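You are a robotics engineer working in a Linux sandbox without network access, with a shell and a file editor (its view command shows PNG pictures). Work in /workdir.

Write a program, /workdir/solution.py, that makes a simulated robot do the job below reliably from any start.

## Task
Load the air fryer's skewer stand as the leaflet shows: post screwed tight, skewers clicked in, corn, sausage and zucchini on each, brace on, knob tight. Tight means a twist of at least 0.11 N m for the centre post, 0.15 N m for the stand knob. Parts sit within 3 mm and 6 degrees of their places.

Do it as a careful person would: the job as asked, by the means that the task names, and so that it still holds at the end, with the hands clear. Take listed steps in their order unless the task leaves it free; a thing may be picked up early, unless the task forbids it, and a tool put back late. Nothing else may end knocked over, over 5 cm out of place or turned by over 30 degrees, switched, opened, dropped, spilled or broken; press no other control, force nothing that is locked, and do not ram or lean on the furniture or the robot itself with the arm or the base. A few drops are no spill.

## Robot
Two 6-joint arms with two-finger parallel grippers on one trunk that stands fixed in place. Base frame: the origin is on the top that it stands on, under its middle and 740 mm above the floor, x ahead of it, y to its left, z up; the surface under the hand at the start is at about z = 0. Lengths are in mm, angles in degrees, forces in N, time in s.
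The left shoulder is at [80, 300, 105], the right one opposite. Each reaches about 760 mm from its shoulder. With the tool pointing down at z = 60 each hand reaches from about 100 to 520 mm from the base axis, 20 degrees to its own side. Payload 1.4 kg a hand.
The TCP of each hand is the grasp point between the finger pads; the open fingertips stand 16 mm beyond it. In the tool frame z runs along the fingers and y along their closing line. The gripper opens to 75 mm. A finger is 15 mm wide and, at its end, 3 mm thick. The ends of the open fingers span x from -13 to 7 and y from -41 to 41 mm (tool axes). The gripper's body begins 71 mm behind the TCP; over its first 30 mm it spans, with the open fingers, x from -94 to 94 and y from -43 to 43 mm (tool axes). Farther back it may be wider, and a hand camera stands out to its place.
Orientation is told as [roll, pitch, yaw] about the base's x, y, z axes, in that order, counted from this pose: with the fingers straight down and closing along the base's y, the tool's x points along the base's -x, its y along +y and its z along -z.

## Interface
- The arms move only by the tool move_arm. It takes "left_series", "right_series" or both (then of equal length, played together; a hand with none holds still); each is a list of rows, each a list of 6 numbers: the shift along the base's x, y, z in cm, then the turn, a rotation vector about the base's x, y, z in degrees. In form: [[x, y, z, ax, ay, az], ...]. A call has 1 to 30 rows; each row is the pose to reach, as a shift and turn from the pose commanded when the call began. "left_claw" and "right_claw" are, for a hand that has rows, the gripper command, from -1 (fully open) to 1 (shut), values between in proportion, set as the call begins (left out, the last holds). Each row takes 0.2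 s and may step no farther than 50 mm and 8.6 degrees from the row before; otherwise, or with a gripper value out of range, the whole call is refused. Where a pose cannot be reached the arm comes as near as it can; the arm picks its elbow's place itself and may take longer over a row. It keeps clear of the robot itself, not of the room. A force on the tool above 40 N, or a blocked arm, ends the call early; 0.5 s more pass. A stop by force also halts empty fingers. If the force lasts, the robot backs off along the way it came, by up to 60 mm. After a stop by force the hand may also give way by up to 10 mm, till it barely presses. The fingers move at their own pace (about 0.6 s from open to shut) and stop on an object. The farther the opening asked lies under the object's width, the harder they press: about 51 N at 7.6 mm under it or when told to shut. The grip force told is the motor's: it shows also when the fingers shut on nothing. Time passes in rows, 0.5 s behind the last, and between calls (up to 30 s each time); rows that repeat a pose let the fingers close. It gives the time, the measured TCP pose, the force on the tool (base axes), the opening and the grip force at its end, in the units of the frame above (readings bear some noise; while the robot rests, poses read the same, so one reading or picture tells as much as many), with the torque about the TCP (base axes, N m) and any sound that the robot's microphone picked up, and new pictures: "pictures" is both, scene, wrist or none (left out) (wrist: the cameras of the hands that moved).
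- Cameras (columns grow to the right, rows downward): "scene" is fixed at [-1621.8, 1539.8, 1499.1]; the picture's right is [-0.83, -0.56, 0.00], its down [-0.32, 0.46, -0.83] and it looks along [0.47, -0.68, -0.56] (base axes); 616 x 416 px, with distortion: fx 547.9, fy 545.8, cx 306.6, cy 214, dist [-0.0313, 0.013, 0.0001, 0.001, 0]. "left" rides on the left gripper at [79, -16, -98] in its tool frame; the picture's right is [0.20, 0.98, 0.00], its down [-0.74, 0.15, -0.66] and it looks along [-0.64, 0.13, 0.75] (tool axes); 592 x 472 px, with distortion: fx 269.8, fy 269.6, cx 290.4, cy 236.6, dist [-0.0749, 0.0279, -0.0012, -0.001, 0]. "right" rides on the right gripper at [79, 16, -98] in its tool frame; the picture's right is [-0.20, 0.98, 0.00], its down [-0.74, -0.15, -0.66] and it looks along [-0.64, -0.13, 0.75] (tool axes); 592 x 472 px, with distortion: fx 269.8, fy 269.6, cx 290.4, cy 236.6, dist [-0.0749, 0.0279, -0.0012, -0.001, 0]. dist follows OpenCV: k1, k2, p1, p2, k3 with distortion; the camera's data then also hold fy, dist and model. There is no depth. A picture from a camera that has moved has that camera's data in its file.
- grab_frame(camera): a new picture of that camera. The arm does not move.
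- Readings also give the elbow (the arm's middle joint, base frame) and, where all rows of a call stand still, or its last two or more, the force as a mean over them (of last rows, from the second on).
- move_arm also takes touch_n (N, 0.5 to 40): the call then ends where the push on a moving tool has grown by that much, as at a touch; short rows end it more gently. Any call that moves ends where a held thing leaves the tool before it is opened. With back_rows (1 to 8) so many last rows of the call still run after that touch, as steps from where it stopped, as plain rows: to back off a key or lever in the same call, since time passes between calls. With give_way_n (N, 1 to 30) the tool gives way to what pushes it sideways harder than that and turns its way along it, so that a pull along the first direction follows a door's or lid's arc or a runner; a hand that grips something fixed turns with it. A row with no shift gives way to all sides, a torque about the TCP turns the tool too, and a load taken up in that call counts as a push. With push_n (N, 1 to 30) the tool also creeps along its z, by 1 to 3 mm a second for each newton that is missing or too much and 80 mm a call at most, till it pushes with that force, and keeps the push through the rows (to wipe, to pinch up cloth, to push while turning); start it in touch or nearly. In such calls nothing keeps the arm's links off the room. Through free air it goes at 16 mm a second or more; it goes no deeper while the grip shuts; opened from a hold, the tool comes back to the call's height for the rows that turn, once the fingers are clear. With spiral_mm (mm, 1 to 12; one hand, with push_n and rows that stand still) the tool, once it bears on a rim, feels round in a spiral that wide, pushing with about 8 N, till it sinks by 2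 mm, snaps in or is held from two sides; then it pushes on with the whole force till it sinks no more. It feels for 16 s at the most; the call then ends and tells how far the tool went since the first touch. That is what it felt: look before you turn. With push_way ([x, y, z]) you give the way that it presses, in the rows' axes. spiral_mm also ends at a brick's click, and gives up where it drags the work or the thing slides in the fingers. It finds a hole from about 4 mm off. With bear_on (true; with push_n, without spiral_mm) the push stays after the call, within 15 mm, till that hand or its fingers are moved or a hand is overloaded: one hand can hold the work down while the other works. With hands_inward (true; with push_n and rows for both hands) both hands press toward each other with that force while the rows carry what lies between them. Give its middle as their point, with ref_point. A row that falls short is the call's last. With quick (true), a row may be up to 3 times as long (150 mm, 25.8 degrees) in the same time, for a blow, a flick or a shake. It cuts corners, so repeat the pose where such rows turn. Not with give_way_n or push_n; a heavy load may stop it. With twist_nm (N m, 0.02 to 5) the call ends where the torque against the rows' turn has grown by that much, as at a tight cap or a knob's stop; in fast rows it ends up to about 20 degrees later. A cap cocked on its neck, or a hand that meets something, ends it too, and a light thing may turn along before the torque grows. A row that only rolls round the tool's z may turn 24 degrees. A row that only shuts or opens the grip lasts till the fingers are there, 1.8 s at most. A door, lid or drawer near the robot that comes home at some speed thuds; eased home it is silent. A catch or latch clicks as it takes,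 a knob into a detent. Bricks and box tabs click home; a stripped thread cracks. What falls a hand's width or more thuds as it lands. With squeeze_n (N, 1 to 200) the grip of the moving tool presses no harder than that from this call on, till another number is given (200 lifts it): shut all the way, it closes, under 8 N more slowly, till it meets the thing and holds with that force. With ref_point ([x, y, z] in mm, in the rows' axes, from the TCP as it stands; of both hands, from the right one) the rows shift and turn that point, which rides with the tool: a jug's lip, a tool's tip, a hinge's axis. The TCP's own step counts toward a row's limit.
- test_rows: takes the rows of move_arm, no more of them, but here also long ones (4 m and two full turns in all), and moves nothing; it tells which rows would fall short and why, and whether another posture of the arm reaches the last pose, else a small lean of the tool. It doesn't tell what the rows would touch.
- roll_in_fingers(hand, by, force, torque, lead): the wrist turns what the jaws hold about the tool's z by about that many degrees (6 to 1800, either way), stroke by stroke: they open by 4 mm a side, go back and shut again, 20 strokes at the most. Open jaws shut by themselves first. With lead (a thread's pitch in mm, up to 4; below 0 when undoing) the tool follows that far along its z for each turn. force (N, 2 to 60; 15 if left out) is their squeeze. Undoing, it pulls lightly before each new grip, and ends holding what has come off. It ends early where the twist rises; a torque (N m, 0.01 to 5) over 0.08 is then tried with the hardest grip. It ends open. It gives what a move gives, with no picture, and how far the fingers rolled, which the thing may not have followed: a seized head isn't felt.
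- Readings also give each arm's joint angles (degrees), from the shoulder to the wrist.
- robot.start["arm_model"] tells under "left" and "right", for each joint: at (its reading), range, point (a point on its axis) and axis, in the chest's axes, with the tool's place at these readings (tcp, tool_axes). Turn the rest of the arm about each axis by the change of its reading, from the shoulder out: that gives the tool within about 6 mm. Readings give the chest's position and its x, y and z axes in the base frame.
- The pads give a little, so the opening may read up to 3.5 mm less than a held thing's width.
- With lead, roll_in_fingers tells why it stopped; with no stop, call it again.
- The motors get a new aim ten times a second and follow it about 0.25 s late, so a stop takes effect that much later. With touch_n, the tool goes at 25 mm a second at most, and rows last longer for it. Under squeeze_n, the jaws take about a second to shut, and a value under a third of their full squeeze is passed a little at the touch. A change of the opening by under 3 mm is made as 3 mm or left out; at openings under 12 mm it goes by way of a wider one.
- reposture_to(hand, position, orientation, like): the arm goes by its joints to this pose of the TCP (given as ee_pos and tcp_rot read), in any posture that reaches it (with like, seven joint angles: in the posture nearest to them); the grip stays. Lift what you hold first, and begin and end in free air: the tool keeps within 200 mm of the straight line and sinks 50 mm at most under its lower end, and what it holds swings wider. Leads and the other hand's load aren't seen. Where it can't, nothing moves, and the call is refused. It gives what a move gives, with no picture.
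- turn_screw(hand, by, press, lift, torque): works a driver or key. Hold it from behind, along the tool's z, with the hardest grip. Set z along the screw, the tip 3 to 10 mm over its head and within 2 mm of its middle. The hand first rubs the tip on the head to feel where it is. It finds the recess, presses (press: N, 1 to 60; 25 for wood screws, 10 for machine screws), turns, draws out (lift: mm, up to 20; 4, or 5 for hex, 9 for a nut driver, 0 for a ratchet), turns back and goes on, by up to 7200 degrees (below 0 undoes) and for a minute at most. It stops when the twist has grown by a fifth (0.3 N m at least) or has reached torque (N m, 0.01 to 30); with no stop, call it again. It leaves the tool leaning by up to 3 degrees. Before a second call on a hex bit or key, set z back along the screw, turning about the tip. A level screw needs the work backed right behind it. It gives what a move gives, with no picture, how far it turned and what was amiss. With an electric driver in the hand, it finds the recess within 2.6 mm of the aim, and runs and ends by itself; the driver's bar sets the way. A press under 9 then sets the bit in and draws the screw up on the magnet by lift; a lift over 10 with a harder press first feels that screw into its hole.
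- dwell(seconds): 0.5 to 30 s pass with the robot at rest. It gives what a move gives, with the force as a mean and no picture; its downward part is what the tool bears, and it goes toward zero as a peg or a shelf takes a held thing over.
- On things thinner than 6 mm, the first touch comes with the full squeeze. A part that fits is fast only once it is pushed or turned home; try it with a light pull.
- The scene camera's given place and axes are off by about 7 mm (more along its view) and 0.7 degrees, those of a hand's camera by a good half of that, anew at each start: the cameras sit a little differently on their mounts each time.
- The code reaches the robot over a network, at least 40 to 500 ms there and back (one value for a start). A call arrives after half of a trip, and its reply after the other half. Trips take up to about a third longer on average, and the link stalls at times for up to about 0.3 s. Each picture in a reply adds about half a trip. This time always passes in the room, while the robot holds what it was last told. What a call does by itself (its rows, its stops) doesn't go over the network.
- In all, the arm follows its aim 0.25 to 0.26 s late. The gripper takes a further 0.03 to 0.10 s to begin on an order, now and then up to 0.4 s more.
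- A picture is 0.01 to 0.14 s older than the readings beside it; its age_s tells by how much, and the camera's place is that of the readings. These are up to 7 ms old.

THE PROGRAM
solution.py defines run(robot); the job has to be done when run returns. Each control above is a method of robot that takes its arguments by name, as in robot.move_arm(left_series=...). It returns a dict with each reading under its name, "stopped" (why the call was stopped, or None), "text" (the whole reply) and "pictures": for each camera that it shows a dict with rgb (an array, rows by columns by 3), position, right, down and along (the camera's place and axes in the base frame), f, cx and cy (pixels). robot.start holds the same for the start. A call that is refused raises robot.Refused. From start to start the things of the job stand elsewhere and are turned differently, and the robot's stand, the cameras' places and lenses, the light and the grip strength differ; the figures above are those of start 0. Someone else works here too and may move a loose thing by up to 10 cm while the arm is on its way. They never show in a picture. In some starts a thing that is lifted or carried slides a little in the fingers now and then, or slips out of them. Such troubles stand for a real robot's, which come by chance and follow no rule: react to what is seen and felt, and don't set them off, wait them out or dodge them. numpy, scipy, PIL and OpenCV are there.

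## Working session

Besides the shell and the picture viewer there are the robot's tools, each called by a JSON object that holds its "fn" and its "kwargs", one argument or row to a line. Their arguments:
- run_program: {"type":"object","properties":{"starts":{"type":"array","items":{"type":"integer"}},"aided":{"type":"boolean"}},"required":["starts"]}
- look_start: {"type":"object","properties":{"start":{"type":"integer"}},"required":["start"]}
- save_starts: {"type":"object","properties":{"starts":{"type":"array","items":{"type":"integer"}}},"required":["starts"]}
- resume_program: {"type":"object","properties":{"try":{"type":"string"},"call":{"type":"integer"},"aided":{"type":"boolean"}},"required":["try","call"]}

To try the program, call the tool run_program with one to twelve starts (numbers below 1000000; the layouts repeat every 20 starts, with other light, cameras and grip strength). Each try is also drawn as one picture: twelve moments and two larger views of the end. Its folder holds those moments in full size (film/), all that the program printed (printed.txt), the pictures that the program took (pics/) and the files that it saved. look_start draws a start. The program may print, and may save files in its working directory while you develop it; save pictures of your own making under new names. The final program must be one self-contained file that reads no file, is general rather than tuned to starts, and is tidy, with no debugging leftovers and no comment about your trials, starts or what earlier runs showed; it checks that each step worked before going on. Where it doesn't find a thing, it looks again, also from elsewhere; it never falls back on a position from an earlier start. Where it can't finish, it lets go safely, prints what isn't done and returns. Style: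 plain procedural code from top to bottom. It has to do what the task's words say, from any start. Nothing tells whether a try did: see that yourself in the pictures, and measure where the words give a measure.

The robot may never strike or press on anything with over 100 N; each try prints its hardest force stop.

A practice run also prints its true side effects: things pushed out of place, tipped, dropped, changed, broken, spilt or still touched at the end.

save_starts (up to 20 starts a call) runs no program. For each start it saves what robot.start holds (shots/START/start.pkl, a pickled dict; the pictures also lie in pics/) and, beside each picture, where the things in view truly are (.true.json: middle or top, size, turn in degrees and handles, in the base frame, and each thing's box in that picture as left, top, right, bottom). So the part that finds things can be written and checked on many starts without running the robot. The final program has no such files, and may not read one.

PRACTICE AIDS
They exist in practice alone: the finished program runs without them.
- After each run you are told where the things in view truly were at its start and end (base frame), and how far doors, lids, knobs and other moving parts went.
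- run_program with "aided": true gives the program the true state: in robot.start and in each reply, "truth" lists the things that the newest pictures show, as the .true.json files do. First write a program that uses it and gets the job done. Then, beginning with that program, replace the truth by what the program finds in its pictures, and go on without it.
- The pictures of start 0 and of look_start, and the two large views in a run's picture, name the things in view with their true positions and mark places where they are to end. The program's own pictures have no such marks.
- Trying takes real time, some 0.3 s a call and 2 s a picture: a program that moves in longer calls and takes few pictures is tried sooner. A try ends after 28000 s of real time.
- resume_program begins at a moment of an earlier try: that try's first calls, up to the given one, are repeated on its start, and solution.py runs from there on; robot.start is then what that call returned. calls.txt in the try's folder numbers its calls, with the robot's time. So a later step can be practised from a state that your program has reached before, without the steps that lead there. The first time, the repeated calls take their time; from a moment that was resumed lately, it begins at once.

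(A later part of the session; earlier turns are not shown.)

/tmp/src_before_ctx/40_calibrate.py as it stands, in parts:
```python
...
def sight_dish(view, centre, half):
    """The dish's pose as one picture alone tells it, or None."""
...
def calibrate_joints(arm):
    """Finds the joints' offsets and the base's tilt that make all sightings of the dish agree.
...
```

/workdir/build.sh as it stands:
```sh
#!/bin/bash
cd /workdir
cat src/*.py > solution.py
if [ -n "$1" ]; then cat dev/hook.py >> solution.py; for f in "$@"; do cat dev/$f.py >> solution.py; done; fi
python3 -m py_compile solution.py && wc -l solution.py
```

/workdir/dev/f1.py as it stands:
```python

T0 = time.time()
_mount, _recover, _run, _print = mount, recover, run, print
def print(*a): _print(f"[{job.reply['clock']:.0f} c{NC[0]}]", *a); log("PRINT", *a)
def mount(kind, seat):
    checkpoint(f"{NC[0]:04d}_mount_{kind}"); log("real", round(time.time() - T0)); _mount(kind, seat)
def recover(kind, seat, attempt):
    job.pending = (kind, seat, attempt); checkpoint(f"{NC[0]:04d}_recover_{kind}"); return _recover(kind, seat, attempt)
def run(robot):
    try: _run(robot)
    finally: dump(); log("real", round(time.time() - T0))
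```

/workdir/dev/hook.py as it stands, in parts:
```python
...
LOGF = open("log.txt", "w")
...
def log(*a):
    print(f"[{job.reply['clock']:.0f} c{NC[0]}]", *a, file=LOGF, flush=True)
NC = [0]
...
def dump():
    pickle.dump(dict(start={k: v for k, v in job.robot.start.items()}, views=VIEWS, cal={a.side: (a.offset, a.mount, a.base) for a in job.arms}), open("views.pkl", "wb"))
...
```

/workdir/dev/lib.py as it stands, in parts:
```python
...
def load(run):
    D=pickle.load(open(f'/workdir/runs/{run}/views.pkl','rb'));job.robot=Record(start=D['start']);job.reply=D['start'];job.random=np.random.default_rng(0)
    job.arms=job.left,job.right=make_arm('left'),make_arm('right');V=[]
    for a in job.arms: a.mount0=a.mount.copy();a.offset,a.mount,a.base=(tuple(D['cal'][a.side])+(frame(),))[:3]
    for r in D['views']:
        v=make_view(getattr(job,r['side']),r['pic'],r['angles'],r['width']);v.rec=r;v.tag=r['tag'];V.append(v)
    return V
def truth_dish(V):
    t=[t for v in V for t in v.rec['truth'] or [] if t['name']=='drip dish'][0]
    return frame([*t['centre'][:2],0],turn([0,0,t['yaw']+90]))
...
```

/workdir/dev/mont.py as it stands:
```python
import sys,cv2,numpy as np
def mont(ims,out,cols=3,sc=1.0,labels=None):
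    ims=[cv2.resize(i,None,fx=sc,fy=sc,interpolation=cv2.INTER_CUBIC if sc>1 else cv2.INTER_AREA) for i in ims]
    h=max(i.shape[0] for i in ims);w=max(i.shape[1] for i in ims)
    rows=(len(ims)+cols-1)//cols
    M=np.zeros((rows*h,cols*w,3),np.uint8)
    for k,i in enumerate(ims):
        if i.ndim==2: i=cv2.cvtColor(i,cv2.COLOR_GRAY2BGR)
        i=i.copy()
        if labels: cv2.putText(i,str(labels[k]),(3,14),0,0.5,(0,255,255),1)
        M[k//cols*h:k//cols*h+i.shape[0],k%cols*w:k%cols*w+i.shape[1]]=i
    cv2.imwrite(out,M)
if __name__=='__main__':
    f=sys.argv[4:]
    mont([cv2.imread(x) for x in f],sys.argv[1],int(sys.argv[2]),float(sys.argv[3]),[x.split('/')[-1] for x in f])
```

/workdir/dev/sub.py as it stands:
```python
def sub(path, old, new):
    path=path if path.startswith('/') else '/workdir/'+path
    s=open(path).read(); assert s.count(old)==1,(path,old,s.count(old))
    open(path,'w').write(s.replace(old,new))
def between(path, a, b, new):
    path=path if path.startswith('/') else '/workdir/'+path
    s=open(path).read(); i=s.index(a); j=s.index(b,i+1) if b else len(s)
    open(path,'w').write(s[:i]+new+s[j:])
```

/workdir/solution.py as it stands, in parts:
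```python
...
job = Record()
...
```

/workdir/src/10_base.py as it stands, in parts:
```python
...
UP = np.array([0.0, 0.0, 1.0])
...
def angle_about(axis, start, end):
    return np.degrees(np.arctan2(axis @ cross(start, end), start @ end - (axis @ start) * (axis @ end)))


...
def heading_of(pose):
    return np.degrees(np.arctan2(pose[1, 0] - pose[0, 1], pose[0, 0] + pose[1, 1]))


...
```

{"fn": "run_program", "kwargs": {
  "starts": [106,109,113],
  "aided": true
}}

```text
start 106: the program crashed; ended at 190 s after 89 calls; force stops 0; side effects: none; picture: runs/019_start106/film.png
truly, at the start (base frame, mm): drip dish middle [248.0, -114.0, 9.0], turned -90.0 degrees; corn wheel middle [319.0, -411.0, 19.0], turned -89.0 degrees; corn wheel middle [364.0, -496.0, 14.0], turned 126.0 degrees; sausage piece middle [161.0, -487.0, 9.0], turned 44.0 degrees; sausage piece middle [277.0, -288.0, 19.0], turned 53.0 degrees; sausage piece middle [395.0, -381.0, 15.0], turned 27.0 degrees; zucchini round middle [344.0, -289.0, 19.0], turned 172.0 degrees; three-armed brace middle [243.0, 155.0, 16.0], turned -90.0 degrees; centre post middle [320.0, 59.0, 66.0], turned -90.0 degrees; skewer middle [320.0, 103.0, 61.0], turned -90.0 degrees; stand knob middle [235.0, 63.0, 19.0], turned 90.0 degrees; vegetable board middle [275.0, -360.0, 5.0], turned -90.0 degrees; skewer board middle [270.0, 125.0, 12.0], turned -90.0 degrees; skewer stand leaflet middle [530.0, -101.0, 133.0], turned -89.0 degrees
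truly, at the end (base frame, mm): drip dish middle [248.0, -114.0, 9.0], turned -90.0 degrees; corn wheel middle [319.0, -411.0, 19.0], turned -89.0 degrees; corn wheel middle [364.0, -496.0, 14.0], turned 126.0 degrees; sausage piece middle [161.0, -487.0, 9.0], turned 44.0 degrees; sausage piece middle [277.0, -288.0, 19.0], turned 53.0 degrees; sausage piece middle [395.0, -381.0, 15.0], turned 27.0 degrees; zucchini round middle [205.0, -361.0, 19.0], turned -70.0 degrees; zucchini round middle [232.0, -485.0, 16.0], turned 78.0 degrees; zucchini round middle [344.0, -289.0, 19.0], turned 172.0 degrees; three-armed brace middle [243.0, 155.0, 16.0], turned -90.0 degrees; centre post middle [320.0, 59.0, 66.0], turned -90.0 degrees; skewer middle [320.0, 191.0, 61.0], turned -90.0 degrees; skewer middle [320.0, 147.0, 61.0], turned -90.0 degrees; skewer middle [320.0, 103.0, 61.0], turned -90.0 degrees; stand knob middle [235.0, 63.0, 19.0], turned 90.0 degrees; skewer board middle [270.0, 125.0, 12.0], turned -90.0 degrees
Traceback (most recent call last):
  File "solution.py", line 1828, in run
    try: _run(robot)
         ~~~~^^^^^^^
  File "solution.py", line 1841, in _run
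    wake(robot); prepare()
                 ~~~~~~~^^
  File "solution.py", line 1633, in prepare
    views, dishes = survey(), []
                    ~~~~~~^^
  File "solution.py", line 1173, in survey
    read_table(views)
    ~~~~~~~~~~^^^^^^^
  File "solution.py", line 1155, in read_table
    find_loose(views, kind, spots, maps[kind], points)
    ~~~~~~~~~~^^^^^^^^^^^^^^^^^^^^^^^^^^^^^^^^^^^^^^^^
  File "solution.py", line 1134, in find_loose
    log("found", kind, round(thing.score, 2), middle_of(thing)[:3, 3], round(lean(thing.pose)))
    ~~~^^^^^^^^^^^^^^^^^^^^^^^^^^^^^^^^^^^^^^^^^^^^^^^^^^^^^^^^^^^^^^^^^^^^^^^^^^^^^^^^^^^^^^^^
  File "solution.py", line 1715, in log
    print(f"[{job.reply['clock']:.0f} c{NC[0]}]", *a, file=LOGF, flush=True)
    ~~~~~^^^^^^^^^^^^^^^^^^^^^^^^^^^^^^^^^^^^^^^^^^^^^^^^^^^^^^^^^^^^^^^^^^^
TypeError: print() got an unexpected keyword argument 'file'

During handling of the above exception, another exception occurred:

Traceback (most recent call last):
  File "solution.py", line 1829, in run
    finally: dump(); log("real", round(time.time() - T0))
                     ~~~^^^^^^^^^^^^^^^^^^^^^^^^^^^^^^^^^
  File "solution.py", line 1715, in log
    print(f"[{job.reply['clock']:.0f} c{NC[0]}]", *a, file=LOGF, flush=True)
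    ~~~~~^^^^^^^^^^^^^^^^^^^^^^^^^^^^^^^^^^^^^^^^^^^^^^^^^^^^^^^^^^^^^^^^^^^
TypeError: print() got an unexpected keyword argument 'file'

start 109: the program crashed; ended at 171 s after 89 calls; force stops 0; side effects: none; picture: runs/019_start109/film.png
truly, at the start (base frame, mm): drip dish middle [320.0, -10.0, 9.0], turned -90.0 degrees; corn wheel middle [258.0, -189.0, 19.0], turned -84.0 degrees; corn wheel middle [295.0, -421.0, 9.0], turned -97.0 degrees; corn wheel middle [328.0, -265.0, 19.0], turned -89.0 degrees; sausage piece middle [327.0, -188.0, 19.0], turned 53.0 degrees; sausage piece middle [393.0, -261.0, 19.0], turned -93.0 degrees; zucchini round middle [399.0, -201.0, 19.0], turned -47.0 degrees; zucchini round middle [396.0, -134.0, 15.0], turned -174.0 degrees; three-armed brace middle [254.0, 306.0, 16.0], turned 69.0 degrees; centre post middle [370.0, 159.0, 66.0], turned -90.0 degrees; skewer middle [370.0, 291.0, 61.0], turned -90.0 degrees; skewer middle [370.0, 247.0, 61.0], turned -90.0 degrees; skewer middle [370.0, 203.0, 61.0], turned -90.0 degrees; stand knob middle [423.0, 127.0, 15.0], turned 4.0 degrees; vegetable board middle [325.0, -260.0, 5.0], turned -90.0 degrees; skewer board middle [320.0, 225.0, 12.0], turned -90.0 degrees
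truly, at the end (base frame, mm): drip dish middle [320.0, -10.0, 9.0], turned -90.0 degrees; corn wheel middle [258.0, -189.0, 19.0], turned -84.0 degrees; corn wheel middle [295.0, -421.0, 9.0], turned -97.0 degrees; corn wheel middle [328.0, -265.0, 19.0], turned -89.0 degrees; sausage piece middle [234.0, -385.0, 15.0], turned -137.0 degrees; sausage piece middle [327.0, -188.0, 19.0], turned 53.0 degrees; sausage piece middle [393.0, -261.0, 19.0], turned -93.0 degrees; zucchini round middle [399.0, -201.0, 19.0], turned -47.0 degrees; zucchini round middle [396.0, -134.0, 15.0], turned -174.0 degrees; three-armed brace middle [254.0, 306.0, 16.0], turned 69.0 degrees; centre post middle [370.0, 159.0, 66.0], turned -90.0 degrees; skewer middle [370.0, 291.0, 61.0], turned -90.0 degrees; skewer middle [370.0, 247.0, 61.0], turned -90.0 degrees; skewer middle [370.0, 203.0, 61.0], turned -90.0 degrees; skewer board middle [320.0, 225.0, 12.0], turned -90.0 degrees; vegetable board middle [325.0, -260.0, 5.0], turned -90.0 degrees
Traceback (most recent call last):
  File "solution.py", line 1828, in run
    try: _run(robot)
         ~~~~^^^^^^^
  File "solution.py", line 1841, in _run
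    wake(robot); prepare()
                 ~~~~~~~^^
  File "solution.py", line 1633, in prepare
    views, dishes = survey(), []
                    ~~~~~~^^
  File "solution.py", line 1173, in survey
    read_table(views)
    ~~~~~~~~~~^^^^^^^
  File "solution.py", line 1155, in read_table
    find_loose(views, kind, spots, maps[kind], points)
    ~~~~~~~~~~^^^^^^^^^^^^^^^^^^^^^^^^^^^^^^^^^^^^^^^^
  File "solution.py", line 1134, in find_loose
    log("found", kind, round(thing.score, 2), middle_of(thing)[:3, 3], round(lean(thing.pose)))
    ~~~^^^^^^^^^^^^^^^^^^^^^^^^^^^^^^^^^^^^^^^^^^^^^^^^^^^^^^^^^^^^^^^^^^^^^^^^^^^^^^^^^^^^^^^^
  File "solution.py", line 1715, in log
    print(f"[{job.reply['clock']:.0f} c{NC[0]}]", *a, file=LOGF, flush=True)
    ~~~~~^^^^^^^^^^^^^^^^^^^^^^^^^^^^^^^^^^^^^^^^^^^^^^^^^^^^^^^^^^^^^^^^^^^
TypeError: print() got an unexpected keyword argument 'file'

During handling of the above exception, another exception occurred:

Traceback (most recent call last):
  File "solution.py", line 1829, in run
    finally: dump(); log("real", round(time.time() - T0))
                     ~~~^^^^^^^^^^^^^^^^^^^^^^^^^^^^^^^^^
  File "solution.py", line 1715, in log
    print(f"[{job.reply['clock']:.0f} c{NC[0]}]", *a, file=LOGF, flush=True)
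    ~~~~~^^^^^^^^^^^^^^^^^^^^^^^^^^^^^^^^^^^^^^^^^^^^^^^^^^^^^^^^^^^^^^^^^^^
TypeError: print() got an unexpected keyword argument 'file'

start 113: the program crashed; ended at 172 s after 95 calls; force stops 0; side effects: none; picture: runs/019_start113/film.png
truly, at the start (base frame, mm): drip dish middle [311.0, 4.0, 9.0], turned -85.0 degrees; corn wheel middle [258.0, -189.0, 19.0], turned -84.0 degrees; corn wheel middle [323.0, -259.0, 19.0], turned -132.0 degrees; corn wheel middle [406.0, -277.0, 19.0], turned 43.0 degrees; sausage piece middle [327.0, -188.0, 19.0], turned 53.0 degrees; sausage piece middle [325.0, -385.0, 15.0], turned 144.0 degrees; zucchini round middle [255.0, -261.0, 19.0], turned -70.0 degrees; zucchini round middle [422.0, -413.0, 9.0], turned 87.0 degrees; zucchini round middle [406.0, -140.0, 17.0], turned 33.0 degrees; three-armed brace middle [279.0, 332.0, 16.0], turned 7.0 degrees; centre post middle [370.0, 159.0, 66.0], turned -90.0 degrees; skewer middle [370.0, 291.0, 61.0], turned -90.0 degrees; skewer middle [370.0, 247.0, 61.0], turned -90.0 degrees; skewer middle [370.0, 203.0, 61.0], turned -90.0 degrees; vegetable board middle [325.0, -260.0, 5.0], turned -90.0 degrees; skewer board middle [320.0, 225.0, 12.0], turned -90.0 degrees
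truly, at the end (base frame, mm): drip dish middle [311.0, 4.0, 9.0], turned -85.0 degrees; corn wheel middle [258.0, -189.0, 19.0], turned -84.0 degrees; corn wheel middle [323.0, -259.0, 19.0], turned -132.0 degrees; corn wheel middle [406.0, -277.0, 19.0], turned 43.0 degrees; sausage piece middle [172.0, -351.0, 9.0], turned 113.0 degrees; sausage piece middle [327.0, -188.0, 19.0], turned 53.0 degrees; sausage piece middle [325.0, -385.0, 15.0], turned 144.0 degrees; zucchini round middle [255.0, -261.0, 19.0], turned -70.0 degrees; zucchini round middle [422.0, -413.0, 9.0], turned 87.0 degrees; zucchini round middle [406.0, -140.0, 17.0], turned 33.0 degrees; three-armed brace middle [279.0, 332.0, 16.0], turned 7.0 degrees; centre post middle [370.0, 159.0, 66.0], turned -90.0 degrees; skewer middle [370.0, 291.0, 61.0], turned -90.0 degrees; skewer middle [370.0, 247.0, 61.0], turned -90.0 degrees; skewer middle [370.0, 203.0, 61.0], turned -90.0 degrees; stand knob middle [285.0, 163.0, 19.0], turned 90.0 degrees
Traceback (most recent call last):
  File "solution.py", line 1828, in run
    try: _run(robot)
         ~~~~^^^^^^^
  File "solution.py", line 1841, in _run
    wake(robot); prepare()
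                 ~~~~~~~^^
  File "solution.py", line 1633, in prepare
    views, dishes = survey(), []
                    ~~~~~~^^
  File "solution.py", line 1173, in survey
    read_table(views)
    ~~~~~~~~~~^^^^^^^
  File "solution.py", line 1155, in read_table
    find_loose(views, kind, spots, maps[kind], points)
    ~~~~~~~~~~^^^^^^^^^^^^^^^^^^^^^^^^^^^^^^^^^^^^^^^^
  File "solution.py", line 1134, in find_loose
    log("found", kind, round(thing.score, 2), middle_of(thing)[:3, 3], round(lean(thing.pose)))
    ~~~^^^^^^^^^^^^^^^^^^^^^^^^^^^^^^^^^^^^^^^^^^^^^^^^^^^^^^^^^^^^^^^^^^^^^^^^^^^^^^^^^^^^^^^^
  File "solution.py", line 1715, in log
    print(f"[{job.reply['clock']:.0f} c{NC[0]}]", *a, file=LOGF, flush=True)
    ~~~~~^^^^^^^^^^^^^^^^^^^^^^^^^^^^^^^^^^^^^^^^^^^^^^^^^^^^^^^^^^^^^^^^^^^
TypeError: print() got an unexpected keyword argument 'file'

During handling of the above exception, another exception occurred:

Traceback (most recent call last):
  File "solution.py", line 1829, in run
    finally: dump(); log("real", round(time.time() - T0))
                     ~~~^^^^^^^^^^^^^^^^^^^^^^^^^^^^^^^^^
  File "solution.py", line 1715, in log
    print(f"[{job.reply['clock']:.0f} c{NC[0]}]", *a, file=LOGF, flush=True)
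    ~~~~~^^^^^^^^^^^^^^^^^^^^^^^^^^^^^^^^^^^^^^^^^^^^^^^^^^^^^^^^^^^^^^^^^^^
TypeError: print() got an unexpected keyword argument 'file'
```

```bash
cd /workdir && python3 - <<'E'
import sys; sys.path.insert(0,'dev')
from sub import *
sub('dev/hook.py','''    print(f"[{job.reply['clock']:.0f} c{NC[0]}]", *a, file=LOGF, flush=True)''','''    LOGF.write(f"[{job.reply['clock']:.0f} c{NC[0]}] " + " ".join(map(str, a)) + "\\n"); LOGF.flush()''')
sub('dev/f1.py','''    finally: dump()''','''    except Exception:
        import traceback; log(traceback.format_exc()); _print("EXC", traceback.format_exc()[-400:])
    finally: dump()''')
E
cat > dev/names.py <<'E'
import ast,builtins,sys,symtable
src=open('/workdir/solution.py').read();top=symtable.symtable(src,'s','exec')
defined={s.get_name() for s in top.get_symbols() if s.is_assigned() or s.is_imported()}|set(dir(builtins))
used=set()
def walk(t):
    for s in t.get_symbols():
        if s.is_global() and s.is_referenced():
            used.add(s.get_name())
            if s.get_name() not in defined: print('undefined',s.get_name(),'in',t.get_name())
        if t.get_type()=='function' and s.is_local() and s.get_name() in defined-set(dir(builtins)) and '-s' in sys.argv: print('shadow',s.get_name(),'in',t.get_name())
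        if t.get_type()=='function' and s.is_local() and not s.is_referenced() and s.get_name()!='_' and not any(s.get_name() in c.get_identifiers() for c in t.get_children()) and '-s' in sys.argv: print('unused local',s.get_name(),'in',t.get_name())
    for c in t.get_children(): walk(c)
walk(top)
print('unused',sorted(defined-used-set(dir(builtins))))
E
./build.sh; python3 dev/names.py -s | grep -v -E "undefined (log|note|state) "; ./build.sh f1 f2
```

```text
1706 solution.py
shadow swing in joint_angles
unused local force in deflection
unused local point in deflection
shadow y in circle
unused local x in skin
shadow y in skin
unused local y in skin
unused local wall in skin
shadow y in make_shape
shadow y in dish_shape
unused local outward in brace_shape
unused local side in brace_shape
shadow y in brace_shape
unused local ys in box
unused local zs in box
shadow y in box
unused local width in gripper_solids
unused local side in gripper_solids
shadow y in gripper_solids
unused local x in hand_solids
shadow y in hand_solids
unused local y in hand_solids
unused local radius in hand_solids
unused local arm in sweep
unused local start in sweep
unused local end in sweep
unused local arm in straight
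unused local .0 in genexpr
unused local without in surroundings
unused local .0 in genexpr
unused local .0 in genexpr
shadow y in through_lens
shadow rise in behind_thing
shadow y in behind_thing
shadow y in top_view
shadow y in outline
unused local angle in outline
unused local .0 in genexpr
unused local things in match
unused local shifts in match
unused local blur in match
unused local others in match
unused local step in grid
unused local .0 in genexpr
unused local dish in misfit
shadow swing in refine_calibration
shadow swing in motions
shadow y in blobs
unused local ground in resting_poses
unused local lying in resting_poses
unused local kind in known
unused local others in find_loose
unused local .0 in genexpr
unused local .0 in genexpr
unused local .0 in genexpr
unused local .0 in genexpr
unused local seat in rate_seat
unused local grip in rate_seat
unused local solids in rate_seat
unused local around in rate_seat
unused local seat in approach
unused local .0 in genexpr
unused local pressing in enter
unused local .0 in genexpr
unused local seat in swing
unused local height in swing
unused local .0 in genexpr
unused local .0 in genexpr
unused local .0 in genexpr
unused ['PEG', 'run']
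1853 solution.py
```

{"fn": "run_program", "kwargs": {
  "starts": [106,109,113],
  "aided": true
}}

```text
start 106: the program ran to its end; ended at 930 s after 386 calls; force stops 0; side effects: none; picture: runs/020_start106/film.png
truly, at the start (base frame, mm): drip dish middle [248.0, -114.0, 9.0], turned -90.0 degrees; corn wheel middle [319.0, -411.0, 19.0], turned -89.0 degrees; corn wheel middle [364.0, -496.0, 14.0], turned 126.0 degrees; sausage piece middle [161.0, -487.0, 9.0], turned 44.0 degrees; sausage piece middle [277.0, -288.0, 19.0], turned 53.0 degrees; sausage piece middle [395.0, -381.0, 15.0], turned 27.0 degrees; zucchini round middle [344.0, -289.0, 19.0], turned 172.0 degrees; three-armed brace middle [243.0, 155.0, 16.0], turned -90.0 degrees; centre post middle [320.0, 59.0, 66.0], turned -90.0 degrees; skewer middle [320.0, 103.0, 61.0], turned -90.0 degrees; stand knob middle [235.0, 63.0, 19.0], turned 90.0 degrees; vegetable board middle [275.0, -360.0, 5.0], turned -90.0 degrees; skewer board middle [270.0, 125.0, 12.0], turned -90.0 degrees; skewer stand leaflet middle [530.0, -101.0, 133.0], turned -89.0 degrees
truly, at the end (base frame, mm): drip dish middle [248.0, -114.0, 9.0], turned -90.0 degrees; corn wheel middle [208.0, -289.0, 19.0], turned -84.0 degrees; corn wheel middle [319.0, -411.0, 19.0], turned -89.0 degrees; corn wheel middle [300.0, -114.0, 39.0], turned -106.0 degrees; sausage piece middle [161.0, -487.0, 9.0], turned 44.0 degrees; sausage piece middle [277.0, -288.0, 19.0], turned 53.0 degrees; sausage piece middle [301.0, -114.0, 57.0], turned 103.0 degrees; zucchini round middle [205.0, -361.0, 19.0], turned -70.0 degrees; zucchini round middle [232.0, -485.0, 16.0], turned 78.0 degrees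; zucchini round middle [344.0, -289.0, 19.0], turned 172.0 degrees; three-armed brace middle [243.0, 155.0, 16.0], turned -90.0 degrees; centre post middle [320.0, 59.0, 66.0], turned -90.0 degrees; skewer middle [300.0, -114.0, 56.0], turned -69.0 degrees; skewer middle [320.0, 147.0, 61.0], turned -90.0 degrees; skewer middle [320.0, 103.0, 61.0], turned -90.0 degrees; stand knob middle [235.0, 63.0, 19.0], turned 90.0 degrees
[312 c134] skewer: INJECTED line-up
[329 c141] skewer: INJECTED line-up
[564 c237] skewer: the skewer is not home

start 109: the program ran to its end; ended at 857 s after 384 calls; force stops 0; side effects: none; picture: runs/020_start109/film.png
truly, at the start (base frame, mm): drip dish middle [320.0, -10.0, 9.0], turned -90.0 degrees; corn wheel middle [258.0, -189.0, 19.0], turned -84.0 degrees; corn wheel middle [295.0, -421.0, 9.0], turned -97.0 degrees; corn wheel middle [328.0, -265.0, 19.0], turned -89.0 degrees; sausage piece middle [327.0, -188.0, 19.0], turned 53.0 degrees; sausage piece middle [393.0, -261.0, 19.0], turned -93.0 degrees; zucchini round middle [399.0, -201.0, 19.0], turned -47.0 degrees; zucchini round middle [396.0, -134.0, 15.0], turned -174.0 degrees; three-armed brace middle [254.0, 306.0, 16.0], turned 69.0 degrees; centre post middle [370.0, 159.0, 66.0], turned -90.0 degrees; skewer middle [370.0, 291.0, 61.0], turned -90.0 degrees; skewer middle [370.0, 247.0, 61.0], turned -90.0 degrees; skewer middle [370.0, 203.0, 61.0], turned -90.0 degrees; stand knob middle [423.0, 127.0, 15.0], turned 4.0 degrees; vegetable board middle [325.0, -260.0, 5.0], turned -90.0 degrees; skewer board middle [320.0, 225.0, 12.0], turned -90.0 degrees
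truly, at the end (base frame, mm): drip dish middle [320.0, -10.0, 9.0], turned -90.0 degrees; corn wheel middle [258.0, -189.0, 19.0], turned -84.0 degrees; corn wheel middle [295.0, -421.0, 9.0], turned -97.0 degrees; corn wheel middle [328.0, -265.0, 19.0], turned -89.0 degrees; sausage piece middle [373.0, -9.0, 39.0], turned -56.0 degrees; sausage piece middle [327.0, -188.0, 19.0], turned 53.0 degrees; sausage piece middle [393.0, -261.0, 19.0], turned -93.0 degrees; zucchini round middle [255.0, -261.0, 19.0], turned -70.0 degrees; zucchini round middle [399.0, -201.0, 19.0], turned -47.0 degrees; zucchini round middle [372.0, -10.0, 57.0], turned -157.0 degrees; three-armed brace middle [253.0, 306.0, 16.0], turned 69.0 degrees; centre post middle [370.0, 159.0, 66.0], turned -90.0 degrees; skewer middle [372.0, -10.0, 56.0], turned 169.0 degrees; skewer middle [370.0, 247.0, 61.0], turned -90.0 degrees; vegetable board middle [325.0, -260.0, 5.0], turned -90.0 degrees; skewer board middle [320.0, 225.0, 12.0], turned -90.0 degrees
[288 c134] skewer: INJECTED line-up
[303 c141] skewer: INJECTED line-up
[509 c232] skewer: the skewer is not home

start 113: the program ran to its end; ended at 860 s after 397 calls; force stops 0; side effects: none; picture: runs/020_start113/film.png
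truly, at the start (base frame, mm): drip dish middle [311.0, 4.0, 9.0], turned -85.0 degrees; corn wheel middle [258.0, -189.0, 19.0], turned -84.0 degrees; corn wheel middle [323.0, -259.0, 19.0], turned -132.0 degrees; corn wheel middle [406.0, -277.0, 19.0], turned 43.0 degrees; sausage piece middle [327.0, -188.0, 19.0], turned 53.0 degrees; sausage piece middle [325.0, -385.0, 15.0], turned 144.0 degrees; zucchini round middle [255.0, -261.0, 19.0], turned -70.0 degrees; zucchini round middle [422.0, -413.0, 9.0], turned 87.0 degrees; zucchini round middle [406.0, -140.0, 17.0], turned 33.0 degrees; three-armed brace middle [279.0, 332.0, 16.0], turned 7.0 degrees; centre post middle [370.0, 159.0, 66.0], turned -90.0 degrees; skewer middle [370.0, 291.0, 61.0], turned -90.0 degrees; skewer middle [370.0, 247.0, 61.0], turned -90.0 degrees; skewer middle [370.0, 203.0, 61.0], turned -90.0 degrees; vegetable board middle [325.0, -260.0, 5.0], turned -90.0 degrees; skewer board middle [320.0, 225.0, 12.0], turned -90.0 degrees
truly, at the end (base frame, mm): drip dish middle [311.0, 4.0, 9.0], turned -84.0 degrees; corn wheel middle [258.0, -189.0, 19.0], turned -84.0 degrees; corn wheel middle [323.0, -259.0, 19.0], turned -132.0 degrees; corn wheel middle [406.0, -277.0, 19.0], turned 43.0 degrees; sausage piece middle [172.0, -351.0, 9.0], turned 113.0 degrees; sausage piece middle [327.0, -188.0, 19.0], turned 53.0 degrees; sausage piece middle [362.0, 9.0, 39.0], turned -143.0 degrees; zucchini round middle [255.0, -261.0, 19.0], turned -70.0 degrees; zucchini round middle [422.0, -413.0, 9.0], turned 87.0 degrees; zucchini round middle [363.0, 10.0, 57.0], turned 45.0 degrees; three-armed brace middle [279.0, 332.0, 16.0], turned 7.0 degrees; centre post middle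 [370.0, 159.0, 66.0], turned -90.0 degrees; skewer middle [363.0, 9.0, 56.0], turned -175.0 degrees; skewer middle [370.0, 247.0, 61.0], turned -90.0 degrees; skewer middle [370.0, 203.0, 61.0], turned -90.0 degrees; stand knob middle [285.0, 163.0, 19.0], turned 90.0 degrees
[286 c139] skewer: INJECTED line-up
[300 c146] skewer: INJECTED line-up
[508 c238] skewer: the skewer is not home
```

```bash
cd /workdir; grep -v -E "found|not allowed|CHECK|stand dish|^\S+ \S+ cal " runs/020_start106/log.txt | sed -E 's/dq \[[^]]*\] //; s/T \[[^]]*\]//' | awk '!/SURVEY/ || n++>=19 && n<39' | cut -c1-170
```

```text
[261 c123]   SURVEY dish 0.0 [ 246.63 -110.49    0.  ] lean 0 | true [ 247. -110.    9.] z 0.0 tilt 0 yaw -90.0
[261 c123]   SURVEY leaflet 0.0 [ 438.93 -103.12    0.  ] lean 0 
[261 c123]   SURVEY vegetable board 0.0 [ 274.6  -357.9     0.01] lean 0 
[261 c123]   SURVEY corn 0.78 [ 207. -287.   10.] lean 0 | true [ 206. -285.   19.] z 10.0 tilt 0 yaw -84.0
[261 c123]   SURVEY corn 0.75 [ 319. -409.   10.] lean 0 | true [ 316. -408.   19.] z 10.0 tilt 0 yaw -89.0
[261 c123]   SURVEY corn 0.65 [ 365.   -494.13    4.57] lean 12 | true [ 360. -493.   14.] z -2.0 tilt 14 yaw 126.0
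[261 c123]   SURVEY sausage 0.73 [ 276. -286.   10.] lean 0 | true [ 275. -285.   19.] z 10.0 tilt 0 yaw 53.0
[261 c123]   SURVEY sausage 0.53 [ 159. -487.    0.] lean 0 | true [ 157. -483.    9.] z 0.0 tilt 0 yaw 44.0
[261 c123]   SURVEY sausage 0.51 [ 391.34 -379.01    6.91] lean 24 | true [ 392. -378.   15.] z -2.0 tilt 26 yaw 27.0
[261 c123]   SURVEY zucchini 0.76 [ 344. -287.   10.] lean 0 | true [ 342. -286.   19.] z 10.0 tilt 0 yaw 172.0
[261 c123]   SURVEY zucchini 0.71 [ 205. -359.   10.] lean 0 | true [ 202. -357.   19.] z 10.0 tilt 0 yaw -70.0
[261 c123]   SURVEY zucchini 0.62 [ 231.99 -481.92    6.84] lean 20 | true [ 229. -481.   16.] z -1.0 tilt 22 yaw 78.0
[261 c123]   SURVEY skewer 0.55 [327. 181.  13.] lean 0 | true [320. 194.  61.] z 13.0 tilt 0 yaw -90.0
[261 c123]   SURVEY skewer 0.51 [326. 136.  13.] lean 0 | true [320. 150.  61.] z 13.0 tilt 0 yaw -90.0
[261 c123]   SURVEY skewer 0.45 [325.  93.  13.] lean 0 | true [320. 106.  61.] z 13.0 tilt 0 yaw -90.0
[261 c123]   SURVEY skewer board 0.0 [275.71 116.46  -0.06] lean 0 
[261 c123]   SURVEY brace 0.7 [235.95 146.66  14.17] lean 1 | true [243. 159.  16.] z 10.0 tilt 0 yaw -90.0
[261 c123]   SURVEY post 0.45 [323.66  48.68  13.  ] lean 0 | true [320.  62.  66.] z 13.0 tilt 0 yaw -90.0
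[261 c123]   SURVEY knob 0.77 [239.  54.  10.] lean 0 | true [235.  67.  19.] z 10.0 tilt 0 yaw 90.0
[261 c123] real 287
[299 c128] plan left skewer 13.4 tilt 20 of 242
[299 c129] seen skewer 0.65 0.5 [328.62 181.    13.3 ] lean 0.4 h -0.0 | true [320. 194.  61.] z 13.0 tilt 0 yaw -90.0
[309 c133] gripped F [0.4, -0.4, 0.0]  w 2.9 g 52.6
[312 c134] PRINT skewer: INJECTED line-up
[329 c141] real 361
[329 c141] PRINT skewer: INJECTED line-up
[378 c160] inspect skewer 0.51 -0.03 -6.27 [ 304.8  -121.22   -0.2 ] lean 0.4 h -0.9 | true [320. 106.  61.] z 13.0 tilt 0 yaw -90.0
[469 c210] real 514
[504 c213] plan left skewer 13.6 tilt 20 of 175
[504 c214] seen skewer 0.66 0.49 [328.85 181.84  13.19] lean 0.4 h 0.0 | true [331. 184.  61.] z 13.0 tilt 0 yaw -88.0
[514 c218] gripped F [-0.8, 1.2, 0.7]  w 2.9 g 52.3
[530 c225] held skewer 0.58 [ 307.1  -121.49   38.2 ] lean 0.6 h 18.7 | true [ 310. -120.   86.] z 38.0 tilt 1 yaw -70.0
[530 c225] offset [ 4.01  1.28 29.99  0.55  0.43 -0.13] change [-0.11 -3.26  0.66  0.09 -0.35  0.19]
[542 c230] held skewer 0.61 [ 304.17 -124.58   25.61] lean 0.4 h 19.1 | true [ 306. -123.   73.] z 25.0 tilt 0 yaw -70.0
[542 c230] offset [-0.53 -0.85 17.16 -0.09 -0.08  0.15] change [-0.1   0.75  0.93  0.04 -0.12 -0.13]
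[558 c234] enter [ 0.13  0.27  4.93 -0.24  0.07 -0.32] F [1.1, -1.6, 0.7]  w 2.9 g 52.2
[564 c237] inspect skewer 0.65 0.39 2.23 [ 303.81 -123.44   10.21] lean 0.2 h 19.2 | true [ 306. -122.   57.] z 9.0 tilt 0 yaw -70.0
[564 c237] PRINT skewer: the skewer is not home
[602 c252] inspect skewer 0.78 0.28 2.5 [ 304.08 -123.61   12.42] lean 0.3 h -0.7 | true [ 306. -122.   57.] z 9.0 tilt 0 yaw -70.0
[695 c302] real 749
[733 c306] plan left skewer 14.2 tilt 20 of 58
[733 c307] seen skewer 0.61 0.38 [ 302.3  -122.75    8.64] lean 0.3 h -1.1 | true [ 305. -125.   57.] z 9.0 tilt 0 yaw -70.0
[746 c312] gripped F [1.1, -1.0, 0.8]  w 2.9 g 52.4
[748 c313] push 8 [-1.96  1.94 -1.48  0.4   0.25 -0.3 ] F [-1.8, 4.3, 5.8]  w 2.9 g 52.3
[749 c314] push 14 [-2.66  1.97 -2.29  0.43  0.39 -0.23] F [-1.0, 2.0, 12.4]  w 2.9 g 52.6
[751 c315]   !! move_arm None {'heard': 'snap'} []
[751 c315] push 20 [-4.41  3.57 -4.47  0.81  0.54 -0.09] F [-1.9, 2.9, 18.0]  w 2.9 g 52.0
[760 c319] inspect skewer 0.52 0.4 1.04 [ 303.98 -122.1     8.7 ] lean 0.5 h -0.7 | true [ 305. -125.   56.] z 8.0 tilt 0 yaw -69.0
[760 c319] real 808
[775 c325] plan right corn 14.7 tilt 10 of 135
[775 c326] seen corn 0.67 0.59 [ 363.18 -495.72    5.66] lean 12.0 h -0.1 | true [ 364. -508.   14.] z -2.0 tilt 14 yaw 126.0
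[790 c331] gripped F [-0.9, 1.6, 0.4]  w 41.8 g 5.7
[810 c338] held corn 0.57 [ 306.13 -126.93  126.11] lean 3.7 h 129.1 | true [ 315. -140.  132.] z 122.0 tilt 2 yaw -106.0
[810 c338] offset [-14.42   1.99  94.     3.92   0.55   0.55] change [-4.03 10.56  1.96 -0.56 -4.1   1.25]
[818 c342] held corn 0.72 [ 300.51 -112.9   110.28] lean 1.4 h 128.4 | true [ 306. -128.  119.] z 109.0 tilt 2 yaw -106.0
[818 c342] offset [-2.77  0.68 79.87 -1.42 -0.43 -0.77] change [-0.5   2.65  0.06  0.11  1.48 -0.9 ]
[823 c345] held corn 0.71 [ 299.84 -110.05  110.74] lean 1.4 h 129.1 | true [ 306. -126.  119.] z 109.0 tilt 1 yaw -106.0
[823 c345] offset [-1.27 -0.56 80.4  -1.31  0.19 -0.27] change [-0.23  1.24  0.36  0.06  1.2  -0.13]
[832 c347] enter [-0.03 -0.48 66.09 -0.4   0.09  0.34] F [0.0, 0.3, 0.3]  w 41.8 g 6.1
[837 c348] down [-0.38 -1.25 10.38 -0.3   0.2  -0.18] F [1.3, 0.7, 1.3]  w 41.8 g 5.8
[845 c352] inspect corn 0.76 0.55 0.11 [ 299.25 -110.07   30.94] lean 0.2 h 129.0 | true [ 305. -125.   39.] z 30.0 tilt 0 yaw -106.0
[845 c352] real 921
[862 c357] plan right sausage 7.6 tilt 20 of 60
[862 c358] seen sausage 0.58 0.38 [ 388.8  -381.25    7.4 ] lean 26.1 h -0.5 | true [ 397. -393.   15.] z -2.0 tilt 26 yaw 27.0
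[873 c362] gripped F [0.0, -0.2, 0.7]  w 31.5 g 4.3
[888 c369] held sausage 0.74 [ 299.87 -112.27  127.73] lean 3.3 h 78.5 | true [ 306. -128.  135.] z 126.0 tilt 2 yaw 102.0
[888 c369] offset [-2.49 -1.68 78.97 -2.68 -1.59 -1.73] change [-1.27  1.04  3.21 -0.77  3.53 -1.07]
[893 c372] held sausage 0.7 [ 298.6  -109.39  110.61] lean 0.3 h 80.4 | true [ 304. -124.  119.] z 109.0 tilt 1 yaw 104.0
[893 c372] offset [ 0.96  1.16 62.34  0.45  0.22  0.39] change [ 0.04 -1.38  0.31 -0.07 -0.44  0.27]
[906 c375] enter [-0.38  0.58 48.18  0.13 -0.18  0.03] F [-0.3, 0.2, -0.1]  w 31.5 g 4.2
[910 c376] down [ 0.05 -0.53  7.66 -0.12  0.11 -0.29] F [1.3, 1.0, 1.4]  w 31.5 g 4.4
[917 c380] inspect sausage 0.64 0.48 1.62 [ 299.56 -111.55   50.21] lean 0.4 h 79.9 | true [ 306. -125.   57.] z 48.0 tilt 0 yaw 103.0
[930 c386] real 1029
```

```bash
cd /workdir && for s in 106 109 113; do grep -E " cal " runs/020_start$s/log.txt | cut -c1-170; grep -E "stand dish" runs/020_start$s/log.txt | sed -n '1,2p;5,6p' | cut -c1-130; done; for d in runs/01[67]_start*; do echo -n "${d#*start}: "; grep -E " cal " $d/log.txt | awk '{k=$4; s[k]=$0} END{for(k in s) print s[k]}' | sed -E 's/.*cal (l|r)[a-z]* \[[^]]*\] \[[^]]*\] (\[[^]]*\]) (-?[0-9]*\.[0-9]).*/\1 \2 \3/' | sort | tr '\n' ' '; echo; done
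```

```text
[530 c224] own stand dish 0.86 [ 251.82 -122.98    0.08] lean 0.1 h -1.2 | true [ 254. -121.    9.] z 0.0 tilt 0 yaw -90.0
[530 c225] side stand dish 0.94 [ 245.5  -109.41    0.07] lean 0.1 h -0.2 | true [ 254. -121.    9.] z 0.0 tilt 0 yaw -90.0
[810 c337] own stand dish 0.44 [ 246.28 -111.77    2.47] lean 0.6 h -1.5 | true [ 253. -124.    9.] z 0.0 tilt 0 yaw -90.0
[810 c338] side stand dish 0.89 [ 250.21 -123.08    0.21] lean 0.3 h -1.7 | true [ 253. -124.    9.] z 0.0 tilt 0 yaw -90.0
[484 c221] own stand dish 0.82 [321.42 -10.4    0.4 ] lean 0.1 h 1.0 | true [322. -10.   9.] z 0.0 tilt 0 yaw -90.0
[484 c222] side stand dish 0.96 [321.45  -7.54   0.41] lean 0.1 h -0.3 | true [322. -10.   9.] z 0.0 tilt 0 yaw -90.0
[723 c327] own stand dish 0.84 [321.82  -9.69   0.64] lean 0.3 h -0.4 | true [322. -10.   9.] z 0.0 tilt 0 yaw -90.0
[723 c328] side stand dish 0.92 [320.85 -10.9   -0.27] lean 0.3 h 1.0 | true [322. -10.   9.] z 0.0 tilt 0 yaw -90.0
[486 c228] own stand dish 0.85 [309.45  -8.11   0.32] lean 0.2 h 2.5 | true [311.  -4.   9.] z 0.0 tilt 0 yaw -85.0
[486 c229] side stand dish 0.95 [307.49  -6.37   1.45] lean 0.6 h 2.6 | true [311.  -4.   9.] z 0.0 tilt 0 yaw -85.0
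[715 c335] own stand dish 0.79 [309.98  -5.9    0.21] lean 0.4 h 2.6 | true [310.  -5.   9.] z 0.0 tilt 0 yaw -84.0
[715 c336] side stand dish 0.87 [308.35  -7.22  -1.85] lean 0.4 h 2.5 | true [310.  -5.   9.] z 0.0 tilt 0 yaw -84.0
0: 
1: 
10: 
2: 
3: 
4: 
5: 
6: 
7: 
9: 
11: 
12: 
13: 
14: 
15: 
16: 
17: 
18: 
19: 
8: 
```

```bash
cd /workdir && cat > dev/moved.py <<'E'
import sys,pickle,glob,os,numpy as np
N={'skewer':3,'corn wheel':3,'sausage piece':3,'zucchini round':3}
for d in sys.argv[1:]:
    D=pickle.load(open(d+'/views.pkl','rb'));seen={}
    for v in [dict(truth=D['start']['truth'],call=0,things=[])]+D['views']:
        dish=[t['centre'] for t in v['truth'] or [] if t['name']=='drip dish']
        if dish: seen['dish']=np.array(dish[0])
        held=[k for k,p,m,h in v['things'] if h]
        for t in v['truth'] or []:
            c=np.array(t['centre'])
            if t['name']!='drip dish' and (np.linalg.norm((c-seen.get('dish',0))[:2])<75 and c[2]>30 or held and c[2]>25 and 'skewer' not in t['name'] and 'post' not in t['name']): continue
            L=seen.setdefault(t['name'],[])
            if not any(np.linalg.norm(np.array(o[1])-c)<4 for o in L): L.append((v['call'],t['centre'],t['tilt']))
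    print(d,{n:L[N.get(n,1):] for n,L in seen.items() if n!='dish' and len(L)>N.get(n,1)})
E
python3 dev/moved.py runs/013_start28 runs/014_start28 runs/015_start28; tail -5 runs/013_start28/log.txt | cut -c1-200; tail -5 runs/014_start28/log.txt | cut -c1-200; grep -E "plan|seen" runs/015_start28/log.txt | cut -c1-160
cat > dev/c1.py <<'E'
exec(open('/workdir/dev/lib.py').read())
for run in sys.argv[1:]:
    V=load(os.path.basename(run));out=[]
    d=truth_dish(V)
    for arm in job.arms:
        arm.sightings=[]
        for v in [v for v in V if v.arm is arm and v.rec['call']<125]:
            if len(v.rec['things'])>1 and v.rec['things'][0][0]=='unseen': continue
            seen=sight_dish(v,d[:3,3],150)
            if seen is not None: arm.sightings.append((v.angles,inverse(v.pose)@seen))
        p,n=calibrate_joints(arm);f=arm.points[0]
        rad=np.linalg.norm((p[:3,3]-f)[:2])-np.linalg.norm((d[:3,3]-f)[:2]);sw=angle_about(UP,(p[:3,3]-f)*[1,1,0],(d[:3,3]-f)*[1,1,0])
        out.append(f"{arm.side} n{n}/{len(arm.sightings)} radial {rad:5.1f} swing {sw:5.1f} heading {(heading_of(p)+sw-heading_of(d)+60)%120-60:5.1f}")
    print(run[-8:],*out,flush=True)
E
export OMP_NUM_THREADS=1; python3 dev/c1.py runs/020_start1* runs/016_start[2-7] > /tmp/o1 & python3 dev/c1.py runs/017_start* > /tmp/o2; wait; cat /tmp/o1 /tmp/o2
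```

```text
runs/013_start28 {}
[841 c316] real 1003.8948044776917
[846 c317] plan sausage 4.74045171823648 tilt 9.999999999999972
[856 c321] seen sausage 0.52 [ 150.3  -355.06    0.05] lean 0.0 h -132.1 truth [165.0, -347.0, 9.0] z 0.0 tilt 0 yaw 139.0
[858 c322]   !! move_arm None {'right hand out of reach, approached as far as the arm can': "row 4 (row 4: the arm would meet the robot's body; short by 6.0 mm and 1.0 degrees)"} []
[858 c322] SETBACK the hand bumped beside the sausage
[6 c2] {'stopped': None, 'text': 'every row is in reach', 'every row is in reach': '', 'truth': [{'name': 'drip dish', 'centre': [295.0, -15.0, 9.0], 'size': [180.0, 180.0, 18.0], 'yaw': -79.0, 'tilt'
[6 c2] {'stopped': None, 'text': 'right hand would fall short: row 13, 14, 15, 16, 17, 18, 19, 20, 21, 22, 23, 24 (row 13: joint 4 at its end (1 is at the shoulder); short by 14.0 mm and 223.0 degrees
[6 c2] {'stopped': None, 'text': "right hand would fall short: row 23, 24 (row 23: the arm would meet the robot's body; short by 6.0 mm and 0.0 degrees; no clear posture reaches the last pose from her
[6 c2] {'stopped': None, 'text': 'every row is in reach', 'every row is in reach': '', 'truth': [{'name': 'drip dish', 'centre': [295.0, -15.0, 9.0], 'size': [180.0, 180.0, 18.0], 'yaw': -79.0, 'tilt'
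[6 c2] {'stopped': None, 'text': 'every row is in reach', 'every row is in reach': '', 'truth': [{'name': 'drip dish', 'centre': [295.0, -15.0, 9.0], 'size': [180.0, 180.0, 18.0], 'yaw': -79.0, 'tilt'
[854 c321] plan sausage 11.728310040223453 tilt 9.999999999999972 of 410
[854 c322] seen sausage 0.47 [ 320.56 -197.12   10.33] lean 0.1 h 141.9 truth [327.0, -188.0, 19.0] z 10.0 tilt 0 yaw 53.0
[927 c353] plan sausage 11.443790879690829 tilt 9.999999999999972 of 249
[927 c354] seen sausage 0.45 [ 379.59 -256.76   10.17] lean 0.1 h 98.9 truth [388.0, -248.0, 19.0] z 10.0 tilt 0 yaw 10.0
[1010 c385] plan sausage 11.400285695353162 tilt 0.0 of 91
[1010 c386] seen sausage 0.73 [ 152.59 -355.67    0.02] lean 0.0 h -132.1 truth [165.0, -347.0, 9.0] z 0.0 tilt 0 yaw 139.0
[1089 c417] plan zucchini 12.179939426754405 tilt 9.999999999999972 of 487
[1089 c418] seen zucchini 0.51 [ 317.51 -341.6     9.88] lean 0.1 h -158.1 truth [327.0, -331.0, 19.0] z 10.0 tilt 0 yaw 113.0
[1157 c446] plan zucchini 12.038364973084864 tilt 9.999999999999972 of 314
[1157 c447] seen zucchini 0.42 [ 387.86 -199.27    9.76] lean 0.0 h -99.1 truth [394.0, -189.0, 19.0] z 10.0 tilt 0 yaw 172.0
[1237 c478] plan zucchini 12.140250727515022 tilt 9.999999999999972 of 162
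[1237 c479] seen zucchini 0.5 [ 246.35 -269.64    9.89] lean 0.1 h 18.9 truth [255.0, -261.0, 19.0] z 10.0 tilt 0 yaw -70.0
[1304 c508] plan brace 12.430987948143066 tilt 9.999999999999972 of 104
[1304 c509] seen brace 0.51 [263.41 281.99  11.7 ] lean 0.4 h 82.8 truth [262.0, 296.0, 16.0] z 10.0 tilt 0 yaw -6.0
[1370 c538] plan knob 10.430296614136596 tilt 19.999999999999915 of 92
[1370 c539] seen knob 0.77 [284.68 158.27   9.88] lean 0.1 h 178.9 truth [285.0, 163.0, 19.0] z 10.0 tilt 0 yaw 90.0
start106 left n10/10 radial   9.3 swing   0.1 heading  -1.2 right n10/10 radial   1.5 swing  -0.7 heading  -1.1
start109 left n10/10 radial   1.5 swing   1.0 heading   0.9 right n10/10 radial   2.2 swing  -0.5 heading  -0.3
start113 left n11/11 radial   7.9 swing  -3.4 heading  -1.3 right n10/10 radial  -9.3 swing  -2.0 heading  -1.4
6_start2 left n5/5 radial   8.1 swing  -1.7 heading  -1.6 right n5/6 radial  -7.4 swing  -1.2 heading  -1.2
6_start3 left n6/6 radial  -8.5 swing   2.5 heading   1.8 right n5/5 radial  -8.9 swing  -0.4 heading  -1.0
6_start4 left n5/5 radial   1.6 swing  -0.7 heading  -0.5 right n5/5 radial  -4.5 swing  -1.5 heading  -1.3
6_start5 left n5/5 radial   0.4 swing   1.0 heading   0.8 right n5/5 radial   4.6 swing   0.2 heading   0.5
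6_start6 left n5/5 radial   7.7 swing   0.4 heading  -1.1 right n5/5 radial   0.9 swing  -0.6 heading  -0.7
6_start7 left n5/5 radial   2.7 swing   0.6 heading  -0.1 right n5/5 radial   3.7 swing   0.6 heading   0.9
_start11 left n5/5 radial   3.4 swing  -0.2 heading  -1.4 right n5/5 radial  -5.9 swing  -1.9 heading  -2.2
_start12 left n5/5 radial   1.4 swing   1.1 heading   0.3 right n5/5 radial  -0.3 swing  -0.4 heading  -0.4
_start13 left n5/5 radial   9.9 swing  -3.0 heading  -1.7 right n5/5 radial  -8.6 swing  -1.9 heading  -1.0
_start14 left n5/5 radial   8.3 swing   0.9 heading  -0.2 right n5/5 radial  -1.3 swing   0.4 heading  -0.1
_start15 left n5/5 radial  -7.0 swing   2.6 heading   2.4 right n5/5 radial   3.6 swing  -3.5 heading  -3.0
_start16 left n5/5 radial   6.9 swing  -0.7 heading  -0.8 right n5/5 radial  -0.5 swing   0.4 heading   0.2
_start17 left n5/5 radial   6.9 swing   0.0 heading  -0.5 right n5/5 radial  -0.2 swing  -0.8 heading  -0.8
_start18 left n5/5 radial   4.0 swing  -0.4 heading  -0.9 right n5/5 radial  -3.5 swing  -1.3 heading  -1.5
_start19 left n5/5 radial   2.5 swing   0.7 heading  -0.5 right n5/5 radial   7.3 swing   0.8 heading   0.2
7_start8 left n5/5 radial   0.4 swing   0.1 heading  -0.4 right n5/5 radial  -9.5 swing  -0.5 heading  -1.2Traceback (most recent call last):
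  File "/workdir/dev/moved.py", line 4, in <module>
    D=pickle.load(open(d+'/views.pkl','rb'));seen={}
                  ~~~~^^^^^^^^^^^^^^^^^^^^^
FileNotFoundError: [Errno 2] No such file or directory: 'runs/014_start28/views.pkl'
```

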